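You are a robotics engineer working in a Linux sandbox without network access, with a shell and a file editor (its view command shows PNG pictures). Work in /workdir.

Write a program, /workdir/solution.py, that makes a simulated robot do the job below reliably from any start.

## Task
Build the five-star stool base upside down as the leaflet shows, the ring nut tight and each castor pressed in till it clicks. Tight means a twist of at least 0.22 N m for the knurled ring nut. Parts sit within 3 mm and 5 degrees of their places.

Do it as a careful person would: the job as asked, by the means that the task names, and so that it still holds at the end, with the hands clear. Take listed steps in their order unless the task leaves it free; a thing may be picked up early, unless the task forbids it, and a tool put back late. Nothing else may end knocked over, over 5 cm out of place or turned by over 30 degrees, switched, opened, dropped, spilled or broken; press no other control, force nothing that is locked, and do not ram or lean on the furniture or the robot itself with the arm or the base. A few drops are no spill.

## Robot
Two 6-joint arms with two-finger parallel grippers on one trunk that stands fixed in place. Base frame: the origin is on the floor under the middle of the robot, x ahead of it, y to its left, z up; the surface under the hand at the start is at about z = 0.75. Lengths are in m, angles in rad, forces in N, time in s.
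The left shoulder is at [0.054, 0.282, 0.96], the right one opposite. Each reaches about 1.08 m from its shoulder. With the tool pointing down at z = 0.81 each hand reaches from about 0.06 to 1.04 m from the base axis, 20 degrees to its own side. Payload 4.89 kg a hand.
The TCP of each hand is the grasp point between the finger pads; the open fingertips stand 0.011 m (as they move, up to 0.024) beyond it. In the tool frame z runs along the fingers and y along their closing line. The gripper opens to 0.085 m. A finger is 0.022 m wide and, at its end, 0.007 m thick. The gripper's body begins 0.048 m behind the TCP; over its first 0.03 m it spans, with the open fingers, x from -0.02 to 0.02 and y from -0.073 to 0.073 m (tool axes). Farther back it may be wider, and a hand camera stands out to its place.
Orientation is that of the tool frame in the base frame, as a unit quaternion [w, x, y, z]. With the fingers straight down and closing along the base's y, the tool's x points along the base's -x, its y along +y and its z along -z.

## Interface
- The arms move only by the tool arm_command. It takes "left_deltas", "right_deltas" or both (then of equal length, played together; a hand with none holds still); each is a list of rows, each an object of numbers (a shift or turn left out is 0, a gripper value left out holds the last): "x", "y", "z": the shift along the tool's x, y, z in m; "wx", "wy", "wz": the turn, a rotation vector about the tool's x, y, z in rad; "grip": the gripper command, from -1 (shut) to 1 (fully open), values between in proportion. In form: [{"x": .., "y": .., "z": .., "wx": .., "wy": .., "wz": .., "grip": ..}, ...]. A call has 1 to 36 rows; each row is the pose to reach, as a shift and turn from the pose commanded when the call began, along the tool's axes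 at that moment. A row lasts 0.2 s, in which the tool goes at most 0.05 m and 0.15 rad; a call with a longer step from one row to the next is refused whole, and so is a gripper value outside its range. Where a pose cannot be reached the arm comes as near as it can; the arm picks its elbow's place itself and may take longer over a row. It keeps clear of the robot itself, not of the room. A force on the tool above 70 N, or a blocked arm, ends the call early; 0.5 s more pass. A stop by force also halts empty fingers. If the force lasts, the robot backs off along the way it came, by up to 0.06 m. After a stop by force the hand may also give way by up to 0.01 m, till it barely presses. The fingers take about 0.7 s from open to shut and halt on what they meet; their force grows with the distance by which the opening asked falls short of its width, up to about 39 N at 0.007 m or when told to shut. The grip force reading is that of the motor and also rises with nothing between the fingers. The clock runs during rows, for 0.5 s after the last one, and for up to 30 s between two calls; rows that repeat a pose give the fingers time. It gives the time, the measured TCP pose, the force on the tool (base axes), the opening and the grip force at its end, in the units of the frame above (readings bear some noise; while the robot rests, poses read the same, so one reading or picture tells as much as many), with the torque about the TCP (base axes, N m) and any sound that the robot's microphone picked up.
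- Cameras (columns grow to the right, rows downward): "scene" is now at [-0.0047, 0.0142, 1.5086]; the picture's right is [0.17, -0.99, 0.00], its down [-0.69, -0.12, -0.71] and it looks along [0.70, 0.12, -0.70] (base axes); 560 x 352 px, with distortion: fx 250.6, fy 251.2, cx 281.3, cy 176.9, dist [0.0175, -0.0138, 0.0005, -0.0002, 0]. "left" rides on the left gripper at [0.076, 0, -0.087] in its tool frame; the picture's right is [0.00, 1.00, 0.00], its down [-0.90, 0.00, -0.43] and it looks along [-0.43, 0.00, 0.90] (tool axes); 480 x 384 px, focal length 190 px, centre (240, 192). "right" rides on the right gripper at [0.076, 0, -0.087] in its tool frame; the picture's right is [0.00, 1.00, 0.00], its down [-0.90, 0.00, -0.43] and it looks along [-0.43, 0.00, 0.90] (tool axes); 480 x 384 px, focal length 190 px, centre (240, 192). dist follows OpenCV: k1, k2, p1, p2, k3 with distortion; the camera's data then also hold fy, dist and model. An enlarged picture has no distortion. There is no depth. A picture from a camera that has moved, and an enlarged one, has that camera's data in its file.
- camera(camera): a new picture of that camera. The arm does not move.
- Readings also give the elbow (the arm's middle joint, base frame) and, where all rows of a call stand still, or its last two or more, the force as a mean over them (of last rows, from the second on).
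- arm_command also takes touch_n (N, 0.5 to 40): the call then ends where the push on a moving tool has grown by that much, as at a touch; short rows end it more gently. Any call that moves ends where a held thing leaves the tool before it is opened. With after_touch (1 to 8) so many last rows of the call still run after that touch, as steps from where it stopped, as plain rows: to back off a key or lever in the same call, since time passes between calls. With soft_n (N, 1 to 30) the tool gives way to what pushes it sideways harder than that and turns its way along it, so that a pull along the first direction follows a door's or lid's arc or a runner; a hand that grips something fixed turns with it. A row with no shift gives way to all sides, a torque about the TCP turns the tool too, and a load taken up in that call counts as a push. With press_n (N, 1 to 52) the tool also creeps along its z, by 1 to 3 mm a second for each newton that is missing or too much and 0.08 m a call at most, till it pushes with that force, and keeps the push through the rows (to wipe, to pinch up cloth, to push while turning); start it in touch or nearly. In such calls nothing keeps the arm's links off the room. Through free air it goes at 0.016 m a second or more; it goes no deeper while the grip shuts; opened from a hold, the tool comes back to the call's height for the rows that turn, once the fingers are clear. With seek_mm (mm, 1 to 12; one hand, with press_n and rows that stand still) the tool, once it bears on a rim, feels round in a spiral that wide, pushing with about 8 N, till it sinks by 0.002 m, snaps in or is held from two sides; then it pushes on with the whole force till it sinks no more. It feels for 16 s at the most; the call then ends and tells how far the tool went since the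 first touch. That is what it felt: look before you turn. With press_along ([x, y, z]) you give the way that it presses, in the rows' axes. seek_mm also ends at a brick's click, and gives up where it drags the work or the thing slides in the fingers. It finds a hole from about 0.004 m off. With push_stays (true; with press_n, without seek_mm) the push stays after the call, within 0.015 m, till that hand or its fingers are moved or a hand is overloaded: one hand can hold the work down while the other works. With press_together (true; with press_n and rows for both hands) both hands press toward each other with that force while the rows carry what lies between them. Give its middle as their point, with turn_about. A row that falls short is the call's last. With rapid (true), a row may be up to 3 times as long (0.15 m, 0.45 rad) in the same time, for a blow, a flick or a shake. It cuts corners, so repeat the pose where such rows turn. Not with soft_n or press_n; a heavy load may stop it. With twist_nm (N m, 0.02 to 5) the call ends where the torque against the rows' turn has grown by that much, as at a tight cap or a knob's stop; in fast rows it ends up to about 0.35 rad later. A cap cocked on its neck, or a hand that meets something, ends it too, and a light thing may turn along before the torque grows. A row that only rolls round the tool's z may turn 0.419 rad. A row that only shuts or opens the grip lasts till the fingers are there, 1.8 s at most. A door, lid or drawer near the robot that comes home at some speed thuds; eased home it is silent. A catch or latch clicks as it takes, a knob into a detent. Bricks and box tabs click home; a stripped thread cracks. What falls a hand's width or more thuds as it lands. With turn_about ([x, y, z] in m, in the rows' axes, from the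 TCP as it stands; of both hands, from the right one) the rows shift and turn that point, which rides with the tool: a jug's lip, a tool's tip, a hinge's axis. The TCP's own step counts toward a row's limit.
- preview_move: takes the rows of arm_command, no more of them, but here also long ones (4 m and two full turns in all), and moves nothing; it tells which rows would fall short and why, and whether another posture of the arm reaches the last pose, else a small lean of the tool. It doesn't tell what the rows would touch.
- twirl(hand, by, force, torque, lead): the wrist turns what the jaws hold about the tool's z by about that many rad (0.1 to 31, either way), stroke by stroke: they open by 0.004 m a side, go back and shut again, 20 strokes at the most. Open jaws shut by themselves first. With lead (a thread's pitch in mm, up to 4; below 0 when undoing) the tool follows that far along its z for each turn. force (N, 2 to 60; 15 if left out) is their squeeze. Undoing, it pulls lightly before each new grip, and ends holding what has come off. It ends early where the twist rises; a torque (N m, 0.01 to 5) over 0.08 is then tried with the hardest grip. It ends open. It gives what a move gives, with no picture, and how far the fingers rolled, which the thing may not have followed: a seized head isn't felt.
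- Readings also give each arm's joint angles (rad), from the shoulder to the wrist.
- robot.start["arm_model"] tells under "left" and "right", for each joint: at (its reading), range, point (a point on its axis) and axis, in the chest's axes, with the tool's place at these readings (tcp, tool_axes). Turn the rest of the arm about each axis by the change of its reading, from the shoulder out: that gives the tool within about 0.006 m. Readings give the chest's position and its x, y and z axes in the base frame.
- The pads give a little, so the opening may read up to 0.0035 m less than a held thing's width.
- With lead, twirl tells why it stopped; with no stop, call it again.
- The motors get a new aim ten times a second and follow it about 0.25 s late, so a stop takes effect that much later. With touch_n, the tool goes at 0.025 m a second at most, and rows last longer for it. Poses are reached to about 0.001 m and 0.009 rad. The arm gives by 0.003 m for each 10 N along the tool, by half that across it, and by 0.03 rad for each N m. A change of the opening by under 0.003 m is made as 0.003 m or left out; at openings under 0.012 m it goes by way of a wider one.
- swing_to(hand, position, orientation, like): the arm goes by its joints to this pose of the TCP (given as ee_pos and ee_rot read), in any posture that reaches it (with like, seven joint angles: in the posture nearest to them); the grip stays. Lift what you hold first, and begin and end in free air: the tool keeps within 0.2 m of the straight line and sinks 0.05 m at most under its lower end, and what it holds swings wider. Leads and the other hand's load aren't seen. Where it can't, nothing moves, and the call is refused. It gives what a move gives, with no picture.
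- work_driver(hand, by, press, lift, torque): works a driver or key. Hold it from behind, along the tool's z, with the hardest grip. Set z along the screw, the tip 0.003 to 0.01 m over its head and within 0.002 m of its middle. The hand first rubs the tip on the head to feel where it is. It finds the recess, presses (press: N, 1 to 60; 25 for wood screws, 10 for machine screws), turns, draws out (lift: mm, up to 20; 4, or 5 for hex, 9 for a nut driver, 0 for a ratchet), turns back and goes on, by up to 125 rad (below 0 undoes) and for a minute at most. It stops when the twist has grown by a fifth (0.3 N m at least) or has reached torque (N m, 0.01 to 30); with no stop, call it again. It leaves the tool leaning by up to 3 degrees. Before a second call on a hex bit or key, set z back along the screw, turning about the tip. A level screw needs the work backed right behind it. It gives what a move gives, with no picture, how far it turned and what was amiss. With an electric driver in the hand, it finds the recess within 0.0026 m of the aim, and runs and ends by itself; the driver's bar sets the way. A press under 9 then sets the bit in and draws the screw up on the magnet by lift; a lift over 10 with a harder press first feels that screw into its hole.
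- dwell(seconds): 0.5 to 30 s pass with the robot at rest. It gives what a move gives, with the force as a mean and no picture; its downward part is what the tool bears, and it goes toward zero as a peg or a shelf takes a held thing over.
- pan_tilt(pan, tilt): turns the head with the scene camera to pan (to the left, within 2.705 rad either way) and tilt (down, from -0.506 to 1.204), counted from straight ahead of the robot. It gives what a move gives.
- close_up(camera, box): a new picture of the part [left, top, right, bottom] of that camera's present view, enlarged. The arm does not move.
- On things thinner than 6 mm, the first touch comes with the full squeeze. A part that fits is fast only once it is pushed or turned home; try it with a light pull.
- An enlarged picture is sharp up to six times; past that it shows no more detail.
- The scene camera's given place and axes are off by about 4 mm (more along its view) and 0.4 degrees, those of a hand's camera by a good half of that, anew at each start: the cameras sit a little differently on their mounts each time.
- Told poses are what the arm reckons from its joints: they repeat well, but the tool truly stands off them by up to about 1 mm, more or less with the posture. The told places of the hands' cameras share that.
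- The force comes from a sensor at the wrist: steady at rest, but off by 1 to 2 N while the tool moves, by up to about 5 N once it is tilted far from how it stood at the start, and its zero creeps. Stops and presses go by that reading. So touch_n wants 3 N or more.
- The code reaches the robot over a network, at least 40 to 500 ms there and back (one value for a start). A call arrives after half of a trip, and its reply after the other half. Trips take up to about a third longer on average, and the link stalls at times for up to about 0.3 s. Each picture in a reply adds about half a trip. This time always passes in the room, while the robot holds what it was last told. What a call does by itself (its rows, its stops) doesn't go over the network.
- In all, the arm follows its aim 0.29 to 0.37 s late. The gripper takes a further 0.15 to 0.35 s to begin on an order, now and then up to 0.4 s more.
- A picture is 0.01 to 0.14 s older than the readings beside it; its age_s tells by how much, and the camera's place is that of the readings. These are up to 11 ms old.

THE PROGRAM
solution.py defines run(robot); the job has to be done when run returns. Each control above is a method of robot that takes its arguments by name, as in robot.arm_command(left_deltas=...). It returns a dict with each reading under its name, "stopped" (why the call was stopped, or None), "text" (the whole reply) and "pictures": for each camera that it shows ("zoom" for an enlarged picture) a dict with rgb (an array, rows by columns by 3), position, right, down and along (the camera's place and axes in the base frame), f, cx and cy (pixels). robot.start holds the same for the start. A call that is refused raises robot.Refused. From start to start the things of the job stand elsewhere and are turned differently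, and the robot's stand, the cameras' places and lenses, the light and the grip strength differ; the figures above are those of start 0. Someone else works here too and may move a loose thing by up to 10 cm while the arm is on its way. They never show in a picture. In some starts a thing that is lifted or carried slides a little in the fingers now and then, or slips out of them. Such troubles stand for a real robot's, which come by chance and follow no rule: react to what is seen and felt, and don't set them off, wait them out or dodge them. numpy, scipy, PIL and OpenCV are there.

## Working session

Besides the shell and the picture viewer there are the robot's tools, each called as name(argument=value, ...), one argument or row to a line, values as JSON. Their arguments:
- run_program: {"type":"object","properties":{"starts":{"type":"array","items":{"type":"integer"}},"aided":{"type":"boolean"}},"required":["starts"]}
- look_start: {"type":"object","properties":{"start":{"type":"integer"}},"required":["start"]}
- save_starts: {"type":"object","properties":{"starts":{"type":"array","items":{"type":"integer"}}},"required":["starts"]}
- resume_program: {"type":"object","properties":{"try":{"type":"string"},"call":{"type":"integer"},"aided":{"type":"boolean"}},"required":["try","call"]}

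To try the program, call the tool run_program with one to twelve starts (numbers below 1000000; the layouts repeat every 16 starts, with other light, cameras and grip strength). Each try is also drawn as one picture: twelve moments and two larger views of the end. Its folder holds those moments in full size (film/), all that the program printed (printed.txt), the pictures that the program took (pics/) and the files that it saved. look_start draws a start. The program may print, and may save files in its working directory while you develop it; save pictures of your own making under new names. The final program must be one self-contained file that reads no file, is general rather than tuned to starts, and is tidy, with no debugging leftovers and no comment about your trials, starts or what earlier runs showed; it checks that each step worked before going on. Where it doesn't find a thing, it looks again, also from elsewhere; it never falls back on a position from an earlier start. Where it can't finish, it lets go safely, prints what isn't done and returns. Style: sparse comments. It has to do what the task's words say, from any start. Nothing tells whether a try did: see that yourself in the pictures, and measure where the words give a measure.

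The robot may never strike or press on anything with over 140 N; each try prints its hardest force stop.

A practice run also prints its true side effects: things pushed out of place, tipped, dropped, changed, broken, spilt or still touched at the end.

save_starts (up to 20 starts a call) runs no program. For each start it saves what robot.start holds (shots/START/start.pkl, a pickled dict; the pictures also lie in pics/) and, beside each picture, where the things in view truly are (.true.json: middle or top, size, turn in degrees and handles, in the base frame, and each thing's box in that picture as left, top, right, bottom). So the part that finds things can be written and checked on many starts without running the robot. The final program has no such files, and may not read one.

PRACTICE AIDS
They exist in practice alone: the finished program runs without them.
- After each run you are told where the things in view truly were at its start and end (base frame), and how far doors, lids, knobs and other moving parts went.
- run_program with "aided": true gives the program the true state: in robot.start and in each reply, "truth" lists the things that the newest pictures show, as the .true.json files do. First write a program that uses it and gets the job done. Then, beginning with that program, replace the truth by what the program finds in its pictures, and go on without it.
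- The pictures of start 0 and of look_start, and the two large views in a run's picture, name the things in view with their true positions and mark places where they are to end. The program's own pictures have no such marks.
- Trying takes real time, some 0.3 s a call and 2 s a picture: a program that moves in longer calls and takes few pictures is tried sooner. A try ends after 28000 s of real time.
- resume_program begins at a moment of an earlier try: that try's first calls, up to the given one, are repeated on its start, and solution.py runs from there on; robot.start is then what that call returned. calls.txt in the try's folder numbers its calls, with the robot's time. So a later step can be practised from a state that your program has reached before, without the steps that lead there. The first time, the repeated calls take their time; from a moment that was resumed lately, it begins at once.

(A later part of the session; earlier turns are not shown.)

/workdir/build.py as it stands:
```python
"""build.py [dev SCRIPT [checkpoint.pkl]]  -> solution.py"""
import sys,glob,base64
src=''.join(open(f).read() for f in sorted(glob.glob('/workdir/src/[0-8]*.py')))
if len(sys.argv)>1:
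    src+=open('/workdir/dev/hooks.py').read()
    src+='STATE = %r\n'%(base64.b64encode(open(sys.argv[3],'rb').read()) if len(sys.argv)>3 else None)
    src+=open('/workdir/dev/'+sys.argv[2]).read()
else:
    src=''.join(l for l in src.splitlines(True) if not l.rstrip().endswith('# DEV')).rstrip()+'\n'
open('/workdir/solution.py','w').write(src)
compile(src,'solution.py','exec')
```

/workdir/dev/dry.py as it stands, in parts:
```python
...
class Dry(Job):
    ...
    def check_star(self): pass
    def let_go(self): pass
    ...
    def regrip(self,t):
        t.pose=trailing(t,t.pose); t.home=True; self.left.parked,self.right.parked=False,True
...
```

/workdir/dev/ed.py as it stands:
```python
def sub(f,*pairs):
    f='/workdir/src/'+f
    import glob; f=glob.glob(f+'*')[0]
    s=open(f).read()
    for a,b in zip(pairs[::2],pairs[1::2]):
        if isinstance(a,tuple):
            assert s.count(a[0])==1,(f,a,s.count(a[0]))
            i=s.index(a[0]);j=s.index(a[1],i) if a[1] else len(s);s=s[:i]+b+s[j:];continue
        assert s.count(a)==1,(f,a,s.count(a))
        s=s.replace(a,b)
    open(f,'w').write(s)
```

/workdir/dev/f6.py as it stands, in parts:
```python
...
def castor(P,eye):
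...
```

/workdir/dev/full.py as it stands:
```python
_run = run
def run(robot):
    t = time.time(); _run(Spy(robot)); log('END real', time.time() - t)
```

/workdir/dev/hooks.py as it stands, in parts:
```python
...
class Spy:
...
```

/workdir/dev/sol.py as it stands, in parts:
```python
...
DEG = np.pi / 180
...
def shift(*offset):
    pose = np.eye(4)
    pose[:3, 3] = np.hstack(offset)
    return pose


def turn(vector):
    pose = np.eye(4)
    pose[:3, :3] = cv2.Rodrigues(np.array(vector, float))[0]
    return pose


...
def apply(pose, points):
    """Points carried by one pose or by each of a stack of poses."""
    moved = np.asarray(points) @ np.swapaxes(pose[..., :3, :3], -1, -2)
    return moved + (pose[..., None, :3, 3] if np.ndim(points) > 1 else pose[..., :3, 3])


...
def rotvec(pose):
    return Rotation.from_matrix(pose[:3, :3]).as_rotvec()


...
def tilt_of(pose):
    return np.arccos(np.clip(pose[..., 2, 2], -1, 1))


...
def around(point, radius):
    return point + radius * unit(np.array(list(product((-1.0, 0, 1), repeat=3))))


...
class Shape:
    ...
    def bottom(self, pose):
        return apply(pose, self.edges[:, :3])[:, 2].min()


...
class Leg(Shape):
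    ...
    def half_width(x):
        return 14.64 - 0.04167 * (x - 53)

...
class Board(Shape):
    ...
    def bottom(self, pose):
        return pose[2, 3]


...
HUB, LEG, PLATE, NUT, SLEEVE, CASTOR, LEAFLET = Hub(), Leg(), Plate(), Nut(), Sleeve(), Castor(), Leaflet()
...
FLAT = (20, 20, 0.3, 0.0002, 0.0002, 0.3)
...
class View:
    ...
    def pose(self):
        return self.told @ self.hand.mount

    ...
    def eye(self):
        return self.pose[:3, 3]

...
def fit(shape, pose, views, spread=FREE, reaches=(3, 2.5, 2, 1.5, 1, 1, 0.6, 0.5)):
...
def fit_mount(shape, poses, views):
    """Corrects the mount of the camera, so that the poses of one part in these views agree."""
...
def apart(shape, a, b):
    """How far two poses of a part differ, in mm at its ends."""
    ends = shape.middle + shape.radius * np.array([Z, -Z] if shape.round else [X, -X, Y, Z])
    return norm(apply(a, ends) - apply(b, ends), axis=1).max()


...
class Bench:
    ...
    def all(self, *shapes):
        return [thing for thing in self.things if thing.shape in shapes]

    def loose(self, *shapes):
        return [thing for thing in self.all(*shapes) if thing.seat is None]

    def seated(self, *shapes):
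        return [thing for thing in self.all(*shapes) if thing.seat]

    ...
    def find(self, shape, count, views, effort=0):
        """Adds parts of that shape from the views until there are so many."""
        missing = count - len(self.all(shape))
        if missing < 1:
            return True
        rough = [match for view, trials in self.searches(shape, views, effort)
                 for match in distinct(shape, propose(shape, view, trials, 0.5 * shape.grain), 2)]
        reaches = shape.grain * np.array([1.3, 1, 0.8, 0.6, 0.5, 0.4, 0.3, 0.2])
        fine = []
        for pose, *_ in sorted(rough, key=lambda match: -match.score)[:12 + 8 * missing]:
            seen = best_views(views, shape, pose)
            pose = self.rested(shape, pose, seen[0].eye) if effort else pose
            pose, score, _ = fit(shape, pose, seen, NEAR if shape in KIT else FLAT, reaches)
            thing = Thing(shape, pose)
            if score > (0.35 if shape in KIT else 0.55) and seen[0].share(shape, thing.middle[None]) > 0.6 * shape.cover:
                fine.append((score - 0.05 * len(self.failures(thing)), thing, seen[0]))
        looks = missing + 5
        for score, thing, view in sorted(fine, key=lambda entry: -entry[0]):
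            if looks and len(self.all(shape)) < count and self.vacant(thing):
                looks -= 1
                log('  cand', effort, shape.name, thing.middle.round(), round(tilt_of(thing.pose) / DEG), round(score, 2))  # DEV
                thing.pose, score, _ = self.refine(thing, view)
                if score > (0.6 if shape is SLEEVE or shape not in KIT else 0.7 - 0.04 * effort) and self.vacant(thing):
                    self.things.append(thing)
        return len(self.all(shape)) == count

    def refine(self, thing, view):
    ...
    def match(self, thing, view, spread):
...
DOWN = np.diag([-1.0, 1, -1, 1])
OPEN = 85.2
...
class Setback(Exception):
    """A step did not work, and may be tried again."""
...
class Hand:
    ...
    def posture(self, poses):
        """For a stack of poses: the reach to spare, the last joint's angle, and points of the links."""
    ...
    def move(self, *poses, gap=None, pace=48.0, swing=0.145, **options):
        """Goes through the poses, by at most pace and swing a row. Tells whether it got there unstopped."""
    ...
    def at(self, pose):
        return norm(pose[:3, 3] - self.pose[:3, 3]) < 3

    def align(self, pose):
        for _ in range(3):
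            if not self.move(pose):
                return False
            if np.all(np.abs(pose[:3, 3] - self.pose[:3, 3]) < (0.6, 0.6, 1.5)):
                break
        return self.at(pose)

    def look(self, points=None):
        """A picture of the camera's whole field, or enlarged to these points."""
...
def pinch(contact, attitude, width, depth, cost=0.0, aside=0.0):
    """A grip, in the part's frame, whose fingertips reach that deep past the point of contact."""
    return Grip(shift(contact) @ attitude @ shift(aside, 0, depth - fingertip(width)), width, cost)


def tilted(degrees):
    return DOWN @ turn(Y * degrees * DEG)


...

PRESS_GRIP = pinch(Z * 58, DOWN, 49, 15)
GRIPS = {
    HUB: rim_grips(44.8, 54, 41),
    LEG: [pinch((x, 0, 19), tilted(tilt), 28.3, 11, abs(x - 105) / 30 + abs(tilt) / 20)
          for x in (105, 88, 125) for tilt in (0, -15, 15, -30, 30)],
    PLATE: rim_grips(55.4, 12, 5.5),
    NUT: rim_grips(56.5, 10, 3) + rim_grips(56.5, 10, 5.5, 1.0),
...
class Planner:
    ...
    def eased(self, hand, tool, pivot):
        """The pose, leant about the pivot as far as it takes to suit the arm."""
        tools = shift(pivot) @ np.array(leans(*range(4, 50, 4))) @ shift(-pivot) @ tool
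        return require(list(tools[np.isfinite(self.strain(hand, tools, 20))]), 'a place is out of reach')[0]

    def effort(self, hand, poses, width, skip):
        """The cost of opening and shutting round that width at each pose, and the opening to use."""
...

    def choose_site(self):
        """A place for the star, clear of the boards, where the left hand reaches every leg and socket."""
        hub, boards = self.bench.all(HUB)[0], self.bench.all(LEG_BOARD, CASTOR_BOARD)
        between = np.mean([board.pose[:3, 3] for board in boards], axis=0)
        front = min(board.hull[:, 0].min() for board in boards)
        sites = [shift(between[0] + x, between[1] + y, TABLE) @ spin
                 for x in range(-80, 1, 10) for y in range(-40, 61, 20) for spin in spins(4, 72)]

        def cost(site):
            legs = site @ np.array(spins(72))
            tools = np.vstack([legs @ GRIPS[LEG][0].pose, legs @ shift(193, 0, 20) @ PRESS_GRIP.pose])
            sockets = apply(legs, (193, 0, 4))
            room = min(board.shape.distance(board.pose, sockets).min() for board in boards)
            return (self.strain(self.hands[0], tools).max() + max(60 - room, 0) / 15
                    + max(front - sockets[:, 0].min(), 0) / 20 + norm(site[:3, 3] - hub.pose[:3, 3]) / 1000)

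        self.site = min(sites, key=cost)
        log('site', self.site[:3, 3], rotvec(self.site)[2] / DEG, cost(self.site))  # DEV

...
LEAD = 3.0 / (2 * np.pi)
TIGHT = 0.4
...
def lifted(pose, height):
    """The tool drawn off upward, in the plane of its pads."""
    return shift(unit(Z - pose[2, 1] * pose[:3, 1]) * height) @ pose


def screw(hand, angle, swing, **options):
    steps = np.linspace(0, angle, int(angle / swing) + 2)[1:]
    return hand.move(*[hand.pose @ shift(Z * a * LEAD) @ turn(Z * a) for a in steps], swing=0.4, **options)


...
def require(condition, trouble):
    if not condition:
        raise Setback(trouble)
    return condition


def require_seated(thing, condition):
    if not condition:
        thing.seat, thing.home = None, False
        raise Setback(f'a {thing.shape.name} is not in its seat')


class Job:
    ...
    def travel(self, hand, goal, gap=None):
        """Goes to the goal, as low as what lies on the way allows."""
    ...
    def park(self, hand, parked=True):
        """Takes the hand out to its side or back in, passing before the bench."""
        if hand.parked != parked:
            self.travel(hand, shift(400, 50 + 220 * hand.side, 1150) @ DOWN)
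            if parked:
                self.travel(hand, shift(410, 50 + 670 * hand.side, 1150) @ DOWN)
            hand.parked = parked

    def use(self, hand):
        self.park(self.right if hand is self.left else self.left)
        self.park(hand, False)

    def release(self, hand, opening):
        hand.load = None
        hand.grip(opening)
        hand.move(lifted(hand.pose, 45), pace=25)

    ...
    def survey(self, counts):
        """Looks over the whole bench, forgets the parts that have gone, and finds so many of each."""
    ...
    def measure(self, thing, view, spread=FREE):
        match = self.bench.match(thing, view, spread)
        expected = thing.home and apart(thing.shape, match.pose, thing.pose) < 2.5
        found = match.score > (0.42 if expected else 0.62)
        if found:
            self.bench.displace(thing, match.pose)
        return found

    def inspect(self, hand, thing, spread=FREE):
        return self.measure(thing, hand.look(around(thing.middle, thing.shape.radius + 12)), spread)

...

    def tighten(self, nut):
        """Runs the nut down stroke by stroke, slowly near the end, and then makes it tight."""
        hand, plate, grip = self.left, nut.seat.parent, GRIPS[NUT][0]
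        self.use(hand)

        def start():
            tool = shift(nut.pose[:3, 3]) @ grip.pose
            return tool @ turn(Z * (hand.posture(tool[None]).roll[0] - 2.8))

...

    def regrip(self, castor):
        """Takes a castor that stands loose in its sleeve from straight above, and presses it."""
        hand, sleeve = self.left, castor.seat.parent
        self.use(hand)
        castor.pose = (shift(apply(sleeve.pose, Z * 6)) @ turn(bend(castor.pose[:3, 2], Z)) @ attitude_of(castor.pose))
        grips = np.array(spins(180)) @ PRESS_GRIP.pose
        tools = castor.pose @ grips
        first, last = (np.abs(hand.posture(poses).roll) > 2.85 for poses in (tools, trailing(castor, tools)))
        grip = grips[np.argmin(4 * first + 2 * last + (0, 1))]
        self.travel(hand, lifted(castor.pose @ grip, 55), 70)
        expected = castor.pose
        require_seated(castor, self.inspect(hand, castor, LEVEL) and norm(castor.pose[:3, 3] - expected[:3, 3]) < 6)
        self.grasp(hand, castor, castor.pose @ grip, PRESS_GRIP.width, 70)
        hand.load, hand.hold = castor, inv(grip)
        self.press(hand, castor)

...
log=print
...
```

```bash
cd /workdir && grep -n "fork\|  nut\|twist\|STOP" runs/023_start32/log.txt | tail -32 | cut -c1-190; cat dev/dry.py
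```

```text
96:[126 t221 c60]    STOP arm_command stopped in row 1 (left hand): TOUCH
116:[151 t264 c64]    STOP arm_command stopped in row 2 (left hand): the held thing left the tool; the commanded pose is now the measured one
138:[186 t330 c80]    STOP arm_command stopped in row 1 (left hand): TOUCH
154:[207 t372 c84]    STOP arm_command stopped in row 1 (left hand): TOUCH
168:[227 t401 c87]    STOP arm_command stopped in row 1 (left hand): TOUCH
182:[245 t426 c90]    STOP arm_command stopped in row 1 (left hand): TOUCH
186:[251 t436 c91]   nut 15.93 55.6 [-0.8  0.1  1.6] [-0.02 -0.1   0.01]
189:[260 t456 c92]   nut 10.57 55.3 [-1.3 -0.4  1.3] [ 0.08 -0.16 -0.03]
192:[268 t475 c92]   nut 5.13 56.0 [-1.3  0.2  1. ] [-0.03 -0.18 -0.01]
195:[276 t495 c93]   nut 0.02 56.4 [-0.6  0.6  0.6] [-0.02 -0.16 -0.02]
196:[279 t507 c93]    STOP arm_command stopped in row 16 (left hand): the torque grew by the amount asked; the commanded pose is now the measured one
199:[285 t513 c93]   twist [ 0.07 -0.06 -0.03  0.05 -0.06] F [-0.82 -0.6   1.3 ] 0.81 roll [-29.41] 823.4 R [0.3 0.2 0.4]
200:[290 t518 c93]   twist [-0.05  0.    0.01  0.02 -0.03] F [-0.14 -0.06  0.96] 0.99 roll [-30.93] 823.1 R [0.1 0.  0.6]
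201:[295 t524 c93]   twist [-0.02  0.   -0.04 -0.05 -0.02] F [-1.06  0.32  1.32] 0.74 roll [-31.95] 822.9 R [0.1 0.2 0.6]
202:[300 t530 c93]   twist [ 0.03 -0.07  0.02  0.01 -0.01] F [-1.08  0.26  0.3 ] 0.53 roll [-33.21] 822.8 R [0.2 0.3 0.4]
204:[306 t537 c93]   twist [0.02 0.01 0.02 0.03 0.01] F [-0.48 -0.32 -1.92] 0.28 roll [-34.32] 822.8 R [0.2 0.2 0.6]
205:[311 t542 c93]   twist [0.05 0.05 0.05 0.05 0.05] F [-0.04 -0.44 -2.2 ] 0.33 roll [-35.57] 822.9 R [0.2 0.2 0.4]
206:[316 t547 c93]   twist [0.1  0.13 0.06 0.04 0.03] F [-0.62 -0.72 -2.02] 0.33 roll [-37.05] 822.9 R [0.2 0.5 0.7]
207:[321 t553 c93]   twist [0.14 0.13 0.1  0.11 0.08] F [-0.84 -0.84 -1.46] 0.22 roll [-37.98] 823.0 R [0.2 0.  0.5]
209:[322 t553 c93] fork [-1.25 -1.21 -1.13 -2.68 -2.58 -2.45] [-1.55 -1.52 -1.49  1.6   1.62  1.65]
210:[326 t567 c93] forked 25.6 [-1.9  0.9 -0.1] [ 0.18 -0.03 -0.19]
211:[331 t572 c93]   twist [0.45 0.43 0.41 0.39 0.39] F [ 1.68  1.36 -1.94] 0.19 roll [-38.48] 823.1 R [-2.3  1.2 -0.1]
212:[336 t578 c93]   twist [0.49 0.43 0.46 0.42 0.4 ] F [ 2.64  1.28 -1.88] 0.2 roll [-39.11] 823.1 R [-2.9  1.   0.4]
213:[341 t583 c93]   twist [0.57 0.53 0.51 0.49 0.47] F [ 2.66  1.06 -1.9 ] 0.41 roll [-40.35] 823.0 R [-3.1  0.8  0.2]
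214:[346 t588 c93]   twist [0.62 0.63 0.59 0.6  0.47] F [ 2.96  1.14 -1.64] 0.32 roll [-41.36] 823.0 R [-3.5  0.9  0.3]
216:[352 t594 c93]   twist [0.66 0.6  0.6  0.59 0.54] F [ 3.04  1.02 -1.94] 0.26 roll [-42.26] 823.1 R [-3.4  1.   0.7]
217:[357 t599 c93]   twist [0.71 0.67 0.67 0.57 0.64] F [ 2.06  1.1  -0.24] 0.48 roll [-43.28] 823.1 R [-4.   0.6  0.3]
218:[362 t605 c93]   twist [0.82 0.78 0.73 0.7  0.66] F [ 2.66  1.36 -2.82] 0.39 roll [-44.69] 823.2 R [-4.3  0.9  0.4]
219:[367 t610 c93]   twist [0.77 0.71 0.71 0.66 0.82] F [ 2.58  1.36 -1.16] 0.26 roll [-45.39] 823.2 R [-4.2  0.8  0.4]
221:[373 t616 c94]   twist [0.9  0.8  0.84 0.78 0.77] F [ 2.24  1.24 -0.86] 0.26 roll [-46.5] 823.2 R [-4.2  0.7  0.2]
from off import *
import sol, multiprocessing as mp
SH={s.name:s for s in (*KIT,LEAFLET,LEG_BOARD,CASTOR_BOARD)}
class Dry(Job):
    def survey(self,c): pass
    def check_star(self): pass
    def let_go(self): pass
    def tighten(self,t): t.home=True
    def regrip(self,t):
        t.pose=trailing(t,t.pose); t.home=True; self.left.parked,self.right.parked=False,True
    def carry(self,things):
        t0=time.process_time()
        p=require(self.planner.plan(things),f'no way {things[0].shape.name} '+' '.join(f'{t.middle.round()}/{tilt_of(t.pose)/DEG:.0f}' for t in things));t=p.thing
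        tl=tilt_of(t.pose)/DEG
        if not p.seat and t.shape is not HUB or p.cost>5.5 or VERB: self.out.append(f"{t.shape.name[:4]}{t.middle[:2].round()}/{tl:.0f} {p.hand.name[0]} c{p.cost:.1f} {180-tilt_of(t.pose@p.grip.pose)/DEG:.0f}>{180-tilt_of(p.goal@p.grip.pose)/DEG:.0f} {'seat' if p.seat else 'SPOT'}{p.goal[:2,3].round()}/{tilt_of(p.goal)/DEG:.0f} {time.process_time()-t0:.0f}s")
        t.pose=p.goal
        for h in self.hands: h.parked=h is not p.hand
        if p.seat: t.seat=p.seat;t.home=t.shape not in(NUT,CASTOR)
        elif t.shape is HUB: t.seat,t.home=Seat(None,p.goal),True
def one(s):
    job=Dry(types.SimpleNamespace(start=pickle.load(open(f'/workdir/shots/{s%16}/start.pkl','rb')),Refused=KeyError));job.out=[]
    sol.log=lambda *a:job.out.append('!!'+str(a[1])) if a[0]=='SETBACK' else None
    sol.print=lambda *a:None
    job.bench.things=[Thing(SH[n],p) for n,p in pickle.load(open(f'found/{s}_0.pkl','rb'))]
    job.left.calibrated=True
    job.build()
    return f'{s} lacking {[job.lacking(k) for k in KIT]}\n   '+'\n   '.join(job.out[:14])
VERB=False
if __name__=='__main__':
    for o in mp.Pool(2).imap(one,[int(a) for a in sys.argv[1:]] or range(16,32)): print(o,flush=True)
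```

```bash
cd /workdir && for d in runs/02[0-3]*; do echo -n "$d: "; grep "   nut " $d/log.txt | awk '{printf "%s ", $5}'; grep -m1 "  twist" $d/log.txt | grep -o "\[ *-\?[0-9.]*\]" | head -1; done; grep -h "site" runs/02[12]*/log.txt | cut -c1-80
```

```text
runs/020_start36: runs/020_start38: runs/020_start40: runs/020_start42: runs/020_start44: runs/020_start47: runs/021_start20: 14.62 9.41 3.79 -1.25 [-31.41]
runs/021_start22: 17.0 11.23 6.17 0.94 [-26.64]
runs/021_start24: 15.95 10.58 5.18 -0.2 [-29.46]
runs/021_start49: 15.56 9.77 5.18 -0.51 [-30.05]
runs/021_start50: 16.51 11.09 5.71 0.53 [-29.03]
runs/021_start51: 16.78 10.87 5.58 0.61 [-29.22]
runs/021_start58: 16.01 10.33 5.01 -0.37 [-26.46]
runs/021_start59: 16.27 10.63 5.39 0.25 [-26.87]
runs/022_start12: 16.44 10.99 6.01 0.74 [-32.05]
runs/022_start14: 16.13 10.4 5.11 -0.34 [-27.68]
runs/022_start15: 15.56 9.9 6.25 -0.86 [-34.32]
runs/022_start32: 15.85 10.48 5.46 -0.26 [-25.6]
runs/022_start45: 15.66 10.39 5.05 -0.06 [-30.05]
runs/022_start5: 16.61 10.97 5.67 0.56 [-26.3]
runs/022_start7: 15.04 9.44 4.3 -1.4 [-27.79]
runs/022_start9: 15.93 10.4 5.21 0.24 [-25.54]
runs/023_start24: 16.14 10.42 5.39 -0.24 [-29.44]
runs/023_start32: 15.93 10.57 5.13 0.02 [-29.41]
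runs/023_start59: 16.18 10.83 5.61 0.18 [-26.82]
[68 t95 c58] site [722.6  214.71 750.  ] 0.0 1.18
[69 t89 c49] site [720.13 218.71 750.  ] 0.0 1.45
[68 t100 c50] site [727.65 282.95 750.  ] 0.0 0.57
[72 t93 c54] site [734.53 227.36 750.  ] 0.0 1.1
[68 t101 c56] site [714.91 130.76 750.  ] 0.0 1.35
[82 t171 c59] site [714.91 130.76 750.  ] 0.0 1.35
[68 t104 c51] site [726.99 228.8  750.  ] 0.0 0.8
[69 t95 c53] site [726.36 220.15 750.  ] 0.0 1.26
[68 t106 c50] site [730.05 229.58 750.  ] 0.0 0.76
[71 t94 c53] site [717.04 130.33 750.  ] 0.0 1.42
[95 t164 c62] site [717.04 130.33 750.  ] 0.0 1.42
[122 t216 c66] site [717.04 130.33 750.  ] 0.0 1.42
[68 t101 c51] site [728.86 331.42 750.  ] 0.0 0.6
[82 t169 c55] site [728.86 331.42 750.  ] 0.0 0.6
[69 t96 c57] site [726.37 229.27 750.  ] 0.0 0.68
[79 t93 c92] site [718.85 181.73 750.  ] 0.0 0.92
[93 t191 c94] site [718.85 181.73 750.  ] 0.0 0.92
[69 t97 c51] site [734.1  222.41 750.  ] 0.0 1.36
[68 t91 c49] site [711.08 119.18 750.  ] 0.0 2.83
[68 t93 c50] site [726.91 182.08 750.  ] 0.0 1.1
[82 t150 c52] site [726.91 182.08 750.  ] 0.0 1.1
[71 t102 c55] site [741.29 248.73 750.  ] 52.0 0.84
```

```bash
cd /workdir/dev && cat > e1.py <<'EOF'
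from ed import sub
sub('70', ('    def tighten(self, nut):', '    def regrip(self, castor):'), '''    def grip_nut(self, nut):
        """Takes the nut with the wrist wound back. Gives how far it will surely turn, and the idle twist reading."""
        hand, plate, grip = self.left, nut.seat.parent, GRIPS[NUT][0]

        def start():
            tool = shift(nut.pose[:3, 3]) @ grip.pose
            return tool @ turn(Z * (hand.posture(tool[None]).roll[0] - 2.8))

        self.travel(hand, lifted(start(), 20), 72)
        view = hand.look(around(plate.middle + Z * 8, 56))
        require(self.measure(plate, view, FLAT), 'the base is not where it was')
        require_seated(nut, self.measure(nut, view))
        require(hand.align(start()), 'the fingers did not get round the nut')
        idle = hand.torque[2]
        hand.grip(0)
        log('  nut', (nut.pose[2, 3] - plate.pose[2, 3] - 16.5) / LEAD, hand.gap, hand.force, hand.torque)  # DEV
        require(abs(hand.gap - grip.width) < 4.5, 'the fingers missed the nut')
        return (nut.pose[2, 3] - plate.pose[2, 3] - 16.5) / LEAD, idle

    def run_down(self, nut):
        """Turns the nut stroke by stroke, slowly near the end, till it bears on the plate."""
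        hand = self.left
        self.use(hand)
        for _ in range(8):
            free, _ = self.grip_nut(nut)
            quick, height = np.clip(free, 0.1, 5.2), hand.pose[2, 3]
            easy = screw(hand, quick, 0.14, twist_nm=0.25) and screw(hand, 5.3 - quick, 0.06, twist_nm=0.25)
            nut.pose = shift(Z * (hand.pose[2, 3] - height)) @ nut.pose
            self.release(hand, 72)
            if free < 0.5 or not easy:
                return require(free < 7, 'the nut binds')
        raise Setback('the nut does not run down')

    def brace(self):
        """Sets the right hand's fingers loosely round a leg, so that the base can't turn along with the nut."""
        hand = self.right
        leg, grip, opening = require(self.planner.fork(hand), 'no way to hold the base')
        self.park(hand, False)
        self.travel(hand, lifted(leg.pose @ grip.pose, 55), opening)
        require(self.inspect(hand, leg, FLAT), 'the base is not where it was')
        tool = leg.pose @ grip.pose
        hand.move(lifted(tool, 30))
        require(hand.move(tool, touch_n=8) and hand.at(tool), 'the fingers did not get round a leg')
        hand.grip(grip.width)
        log('  fork', hand.gap, hand.force, tool[:3, 3])  # DEV

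    def tighten(self, nut):
        """Runs the nut down, and turns it on in small steps till the twist stays high."""
        hand, twists = self.left, [0, 0]
        self.run_down(nut)
        self.check_star()
        self.brace()
        _, idle = self.grip_nut(nut)
        screw(hand, 2.0, 0.02, twist_nm=0.15)
        log('  snug', hand.force, hand.torque[2] - idle, hand.posture(hand.pose[None]).roll * 100)  # DEV
        while not nut.home and len(twists) < 30 and twists[-1] < 3 * TIGHT:
            screw(hand, 0.012, 0.02)
            twists.append(hand.torque[2] - idle)
            log('  twist', hand.force, twists[-1], hand.posture(hand.pose[None]).roll * 100, hand.pose[:3, 3])  # DEV
            nut.home = min(twists[-3:]) > TIGHT
        self.let_go()
        require(nut.home, 'the nut is not tight')
        self.check_star()

''',
"        expected = thing.home and apart(thing.shape, match.pose, thing.pose) < 2.5\n",
"        expected = thing.home and norm(apply(match.pose, thing.shape.middle) - thing.middle) < 2.5\n",
"norm(castor.pose[:3, 3] - expected[:3, 3]) < 6)", "norm(castor.pose[:3, 3] - expected[:3, 3]) < 10)")
sub('60', "PRESS_GRIP = pinch(Z * 58, DOWN, 49, 15)\n", '''PRESS_GRIP = pinch(Z * 58, DOWN, 49, 15)
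FORKS = [pinch((x, 0, 24), tilted(tilt) @ turn(Z * np.pi), 2 * LEG.half_width(x) + 4.5, 9, (160 - x) / 15)
         for x in (160, 145) for tilt in (25, 32, 40)]
''',
"    def choose_site(self):", '''    def fork(self, hand):
        """The handiest leg of the star for the hand to hold, with the grip and the opening; None if there is none."""
        options = [(*self.effort(hand, (leg.pose @ grip.pose)[None], grip.width, [leg]), leg, grip)
                   for leg, grip in product(self.bench.seated(LEG), FORKS) if leg.pose[1, 0] * hand.side > 0.3]
        cost, opening, leg, grip = min(options, key=lambda option: option[0] + option[3].cost)
        log('  fork cost', cost, opening, leg.pose[:3, 0], grip.cost, 180 - tilt_of(grip.pose) / DEG)  # DEV
        return (leg, grip, opening[0]) if np.isfinite(cost[0]) else None

    def choose_site(self):''')
sub('40', "        return len(self.all(shape)) == count\n", "        return count - len(self.all(shape)) < missing and self.find(shape, count, views, effort)\n")
EOF
python3 e1.py && sed -i 's/    def tighten(self,t): t.home=True/    def tighten(self,t):\n        t.home=True; l=sol.log; sol.log=lambda *a:self.out.append("F "+" ".join(str(np.round(x,1)) for x in a[1:]))\n        hub=self.bench.seated(HUB)[0]; p=hub.pose\n        for a in (0,-10,-30,-50): self.bench.displace(hub,p@turn(Z*a*DEG)); self.planner.fork(self.right)\n        self.bench.displace(hub,p); sol.log=l/' dry.py && cd .. && python3 build.py dev full.py && cd dev && export OMP_NUM_THREADS=1 OPENBLAS_NUM_THREADS=1 && cat off.py | head -20; python3 dry.py | grep "lacking\| F "
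```

```text
import glob,pickle,time,sys,types
src=''.join(open(f).read() for f in sorted(glob.glob('/workdir/src/[0-8]*.py')))
open("/workdir/dev/sol.py","w").write(src+"\nlog=print\ndef note(*a):pass\ndef checkpoint(*a):pass\n")
from sol import *
from sheet import *
np.set_printoptions(precision=2,suppress=True,linewidth=200)
def load(run):
    S=pickle.load(open(glob.glob(f'/workdir/runs/{run}/shots.pkl')[0],'rb'))
    H={h:types.SimpleNamespace(mount=np.eye(4),name=h) for h in('left','right')}
    V=[View(s,H[s['hand']]) for s in S]
    for v,s in zip(V,S):v.name=s['name']
    return V
def overlay(v,items,g=.8,text=''):
    im=gam(v.rgb.astype(np.uint8),g).copy()
    for shape,pose in items:
        e=v.visible(shape,pose)
        if not len(e):continue
        p,u,n=v.trace(pose,e);f=v.edges_near(u,n,max(1.3,.55*v.scale(p[0])))[1]
        for a,b in zip(u,f): cv2.circle(im,tuple((a*16).astype(int)),11,(0,255,0) if b else (255,0,255),-1,cv2.LINE_AA,4)
    cv2.putText(im,text,(4,16),0,.5,(255,255,0),1)
16 lacking [0, 0, 0, 0, 0, 0]
   F [0.7] [42.9] [ 0.3 -1.   0. ] 0.0 25.0
   F [0.7] [42.9] [ 0.1 -1.   0. ] 0.0 25.0
   F [0.7] [42.9] [-0.2 -1.   0. ] 0.0 25.0
   F [0.7] [42.9] [-0.5 -0.8  0. ] 0.0 25.0
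17 lacking [0, 0, 0, 0, 0, 0]
   F [0.7] [42.9] [ 0.3 -1.   0. ] 0.0 25.0
   F [0.7] [42.9] [ 0.1 -1.   0. ] 0.0 25.0
   F [0.7] [42.9] [-0.2 -1.   0. ] 0.0 25.0
   F [0.7] [42.9] [-0.5 -0.8  0. ] 0.0 25.0
18 lacking [0, 0, 0, 0, 0, 0]
   F [0.7] [42.9] [-0.8 -0.6  0. ] 0.0 25.0
   F [0.7] [42.9] [-0.9 -0.4  0. ] 0.0 25.0
   F [0.7] [42.9] [-0.2 -1.   0. ] 0.0 25.0
   F [0.7] [42.9] [-0.5 -0.8  0. ] 0.0 25.0
19 lacking [0, 0, 0, 0, 0, 0]
   F [0.7] [42.9] [-0.8 -0.6  0. ] 0.0 25.0
   F [0.7] [42.9] [-0.9 -0.4  0. ] 0.0 25.0
   F [0.7] [42.9] [-0.2 -1.   0. ] 0.0 25.0
   F [0.7] [42.9] [-0.5 -0.8  0. ] 0.0 25.0
20 lacking [0, 0, 0, 0, 0, 0]
   F [0.7] [42.9] [ 0.3 -1.   0. ] 0.0 25.0
   F [0.7] [42.9] [ 0.1 -1.   0. ] 0.0 25.0
   F [0.7] [42.9] [-0.2 -1.   0. ] 0.0 25.0
   F [0.7] [42.9] [-0.5 -0.8  0. ] 0.0 25.0
21 lacking [0, 0, 0, 0, 0, 0]
   F [0.7] [42.9] [-0.8 -0.6  0. ] 0.0 25.0
   F [0.7] [42.9] [-0.9 -0.4  0. ] 0.0 25.0
   F [0.7] [42.9] [-0.2 -1.   0. ] 0.0 25.0
   F [0.7] [42.9] [-0.5 -0.8  0. ] 0.0 25.0
22 lacking [0, 0, 0, 0, 0, 0]
   F [0.7] [42.9] [ 0.3 -1.   0. ] 0.0 25.0
   F [0.7] [42.9] [-0.9 -0.4  0. ] 0.0 25.0
   F [0.7] [42.9] [-0.2 -1.   0. ] 0.0 25.0
   F [0.7] [42.9] [-0.5 -0.8  0. ] 0.0 25.0
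23 lacking [0, 0, 0, 0, 0, 0]
   F [0.7] [42.9] [-0.8 -0.6  0. ] 0.0 25.0
   F [0.7] [42.9] [-0.9 -0.4  0. ] 0.0 25.0
   F [0.7] [42.9] [-0.2 -1.   0. ] 0.0 25.0
   F [0.7] [42.9] [-0.5 -0.8  0. ] 0.0 25.0
24 lacking [0, 0, 0, 0, 0, 0]
   F [0.7] [42.9] [ 0.3 -1.   0. ] 0.0 25.0
   F [0.7] [42.9] [ 0.1 -1.   0. ] 0.0 25.0
   F [0.7] [42.9] [-0.2 -1.   0. ] 0.0 25.0
   F [0.7] [42.9] [-0.5 -0.8  0. ] 0.0 25.0
25 lacking [0, 0, 0, 0, 0, 0]
   F [0.7] [42.9] [-0. -1.  0.] 0.0 25.0
   F [0.7] [42.9] [-0.2 -1.   0. ] 0.0 25.0
   F [0.7] [42.9] [-0.5 -0.8  0. ] 0.0 25.0
   F [0.7] [42.9] [-0.8 -0.6  0. ] 0.0 25.0
26 lacking [0, 0, 0, 0, 0, 0]
   F [0.7] [42.9] [-0.8 -0.6  0. ] 0.0 25.0
   F [0.7] [42.9] [-0.9 -0.4  0. ] 0.0 25.0
   F [0.7] [42.9] [-0.2 -1.   0. ] 0.0 25.0
   F [0.7] [42.9] [-0.5 -0.8  0. ] 0.0 25.0
27 lacking [0, 0, 0, 0, 0, 0]
   F [0.7] [42.9] [ 0.3 -1.   0. ] 0.0 25.0
   F [0.7] [42.9] [ 0.1 -1.   0. ] 0.0 25.0
   F [0.7] [42.9] [-0.2 -1.   0. ] 0.0 25.0
   F [0.7] [42.9] [-0.5 -0.8  0. ] 0.0 25.0
28 lacking [0, 0, 0, 0, 0, 1]
   F [0.7] [42.9] [ 0.3 -1.   0. ] 0.0 25.0
   F [0.7] [42.9] [ 0.1 -1.   0. ] 0.0 25.0
   F [0.7] [42.9] [-0.2 -1.   0. ] 0.0 25.0
   F [0.7] [42.9] [-0.5 -0.8  0. ] 0.0 25.0
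29 lacking [0, 0, 0, 0, 0, 0]
   F [0.7] [42.9] [-0.8 -0.6  0. ] 0.0 25.0
   F [0.7] [42.9] [-0.9 -0.4  0. ] 0.0 25.0
   F [0.7] [42.9] [-0.2 -1.   0. ] 0.0 25.0
   F [0.7] [42.9] [-0.5 -0.8  0. ] 0.0 25.0
30 lacking [0, 0, 0, 0, 0, 0]
   F [0.7] [42.9] [-0.8 -0.6  0. ] 0.0 25.0
   F [0.7] [42.9] [ 0.1 -1.   0. ] 0.0 25.0
   F [0.7] [42.9] [-0.2 -1.   0. ] 0.0 25.0
   F [0.7] [42.9] [-0.5 -0.8  0. ] 0.0 25.0
31 lacking [0, 0, 0, 0, 0, 1]
   F [0.7] [42.9] [ 0.3 -1.   0. ] 0.0 25.0
   F [0.7] [42.9] [ 0.1 -1.   0. ] 0.0 25.0
   F [0.7] [42.9] [-0.2 -1.   0. ] 0.0 25.0
   F [0.7] [42.9] [-0.5 -0.8  0. ] 0.0 25.0
```

```bash
cd /workdir/dev && export OMP_NUM_THREADS=1 OPENBLAS_NUM_THREADS=1 && python3 dry.py 28 31 | grep -v " F " | cut -c1-150 | head -20; cat surv.py; grep -h "mount" ../runs/02[123]*/log.txt | cut -c1-130 | grep right
```

```text
28 lacking [0, 0, 0, 0, 0, 1]
   slee[773. -69.]/78 r c4.5 28>50 SPOT[636. 290.]/0 0s
   cast[ 748. -197.]/90 l c5.6 42>48 seat[775. 314.]/0 0s
   cast[ 932. -239.]/90 r c6.9 42>48 seat[560.  17.]/0 0s
   cast[ 760. -325.]/90 r c5.4 15>15 SPOT[714. 306.]/90 3s
   !!a castor was not found
   !!a castor was not found
   !!a castor was not found
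   !!a castor was not found
   !!a castor was not found
   !!a castor was not found
31 lacking [0, 0, 0, 0, 0, 1]
   slee[646.  26.]/74 l c4.3 34>40 SPOT[605. 410.]/0 1s
   cast[ 754. -208.]/90 r c6.0 42>48 seat[785.  47.]/0 0s
   cast[ 559. -190.]/101 r c7.3 54>48 seat[569. 117.]/0 0s
   !!a castor was not found
   !!a castor was not found
   !!a castor was not found
   !!a castor was not found
   !!a castor was not found
def run(robot):
    t = time.time(); job = Job(Spy(robot)); job.planner.due = HUB
    for k in range(3):
        try:
            job.take_stock(); break
        except Setback as e: log('SETBACK', e)
    checkpoint(job); log('HAVE', [len(job.bench.all(s)) for s in (*KIT, LEAFLET)])
    log('END real', time.time() - t)
[26 t53 c22] mount right [-3.2   1.27 -0.56] [ 0.01 -0.14 -0.09] 0.91 [ 675.35 -106.21  786.19]
[26 t48 c18] mount right [-2.86  2.89  2.09] [-0.08  0.22  0.07] 0.95 [ 605.61 -180.05  762.43]
[26 t55 c20] mount right [-1.26  1.01 -1.36] [-0.   -0.22  0.06] 0.91 [617.35  -2.68 783.53]
[26 t51 c20] mount right [-2.39 -1.03  1.15] [-0.02 -0.03  0.06] 0.92 [ 584.78 -161.06  783.91]
[26 t57 c22] mount right [-2.84 -0.58 -1.8 ] [-0.07 -0.04 -0.04] 0.85 [ 762.1  -272.65  784.68]
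[26 t58 c19] mount right [ 0.22 -1.85  1.07] [ 0.08  0.13 -0.19] 0.92 [593.77 -73.5  783.07]
[26 t52 c19] mount right [-0.07  0.47 -1.01] [ 0.1   0.14 -0.16] 0.9 [ 575.31 -104.72  783.31]
[26 t58 c20] mount right [-0.89  1.83  7.81] [-0.07  0.01 -0.08] 0.88 [ 637.04 -198.64  783.58]
[26 t51 c20] mount right [-2.38  1.3  -3.46] [-0.   -0.16  0.06] 0.88 [ 730.19 -269.43  784.49]
[26 t55 c21] mount right [-1.75  0.63 -1.19] [-0.17 -0.07  0.01] 0.91 [581.17 -78.9  783.02]
[26 t52 c22] mount right [-2.36  1.89  1.41] [-0.1  -0.06 -0.05] 0.91 [ 709.09 -144.29  784.  ]
[26 t51 c21] mount right [-1.82 -1.02  2.46] [0.22 0.07 0.1 ] 0.92 [ 596.78 -207.67  786.34]
[26 t53 c20] mount right [-1.98  0.67 -1.34] [ 0.02 -0.15 -0.03] 0.84 [ 691.41 -106.53  816.9 ]
[26 t49 c19] mount right [-0.94  0.84 -2.77] [-0.04  0.31 -0.02] 0.85 [ 609.69 -143.72  782.83]
[26 t51 c21] mount right [-1.44 -1.88  1.68] [ 0.18  0.05 -0.01] 0.89 [ 658.63 -157.62  782.58]
[28 t57 c24] mount right [-2.73  0.89 -3.48] [-0.04  0.01 -0.05] 0.84 [737.66 -91.1  783.59]
[26 t56 c20] mount right [-1.74  0.87 -1.08] [-0.01 -0.1  -0.04] 0.93 [617.26  -2.81 783.03]
[26 t51 c21] mount right [-1.84 -1.02  2.47] [0.2  0.07 0.1 ] 0.92 [ 596.94 -207.69  786.49]
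[26 t59 c21] mount right [-0.8   1.81  7.93] [-0.06 -0.02 -0.06] 0.9 [ 637.05 -198.6   783.47]
```

```bash
cd /workdir && cat > dev/cal.py <<'EOF'
OLD = [(100, 10, (15, 0, 125)), (0, 20, (15, 0, 125)), (-100, 10, (15, 0, 125)), (0, -15, (15, 0, 125))]
NEW = [(0, 0, (15, 105, 85)), (0, 0, (15, -105, 85)), (0, 0, (0, 0, 70))]
def run(robot):
    job = Job(Spy(robot)); job.planner.due = HUB
    job.survey({HUB: 1, CASTOR: 3, SLEEVE: 3})
    hand = job.right
    job.use(hand)
    mounts = []
    for thing in sorted(job.bench.loose(CASTOR), key=lambda it: norm(it.middle - hand.base))[:2]:
        views = []; hand.mount = np.eye(4); poses = []
        for yaw, tilt, at in OLD + NEW:
            tool = shift(thing.middle) @ turn(Z * yaw * DEG) @ tilted(tilt) @ shift(-np.array(at))
            job.travel(hand, job.planner.eased(hand, tool, thing.middle), OPEN)
            views.append(hand.look(around(thing.middle, thing.shape.radius + 10)))
            job.measure(thing, views[-1]); poses.append(thing.pose)
        for name, ks in ('old', [0, 1, 2, 3]), ('new', [0, 1, 2, 3, 4, 5]), ('all', range(7)):
            hand.mount = np.eye(4)
            m = fit_mount(CASTOR, [poses[k] for k in ks], [views[k] for k in ks])
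            res = np.array([apply(fit(CASTOR, m.pose, [v]).pose, CASTOR.middle) - apply(m.pose, CASTOR.middle) for v in views])
            log('MOUNT', name, hand.mount[:3, 3], rotvec(hand.mount) / DEG, m.score, 'bottom', CASTOR.bottom(m.pose), 'at170', apply(hand.mount, (0, 0, 170)) - (0, 0, 170), 'dz', res[:, 2].round(1))
            mounts.append(hand.mount)
    hand.mount = mounts[1]
    for thing in job.bench.loose(SLEEVE):
        tool = shift(thing.middle) @ tilted(10) @ shift(0, 0, -75)
        job.travel(hand, job.planner.eased(hand, tool, thing.middle), 41)
        job.inspect(hand, thing)
        log('SLEEVE bottom', SLEEVE.bottom(thing.pose), 'tilt', tilt_of(thing.pose) / DEG)
EOF
python3 build.py dev cal.py
```

```text
(no output)
```

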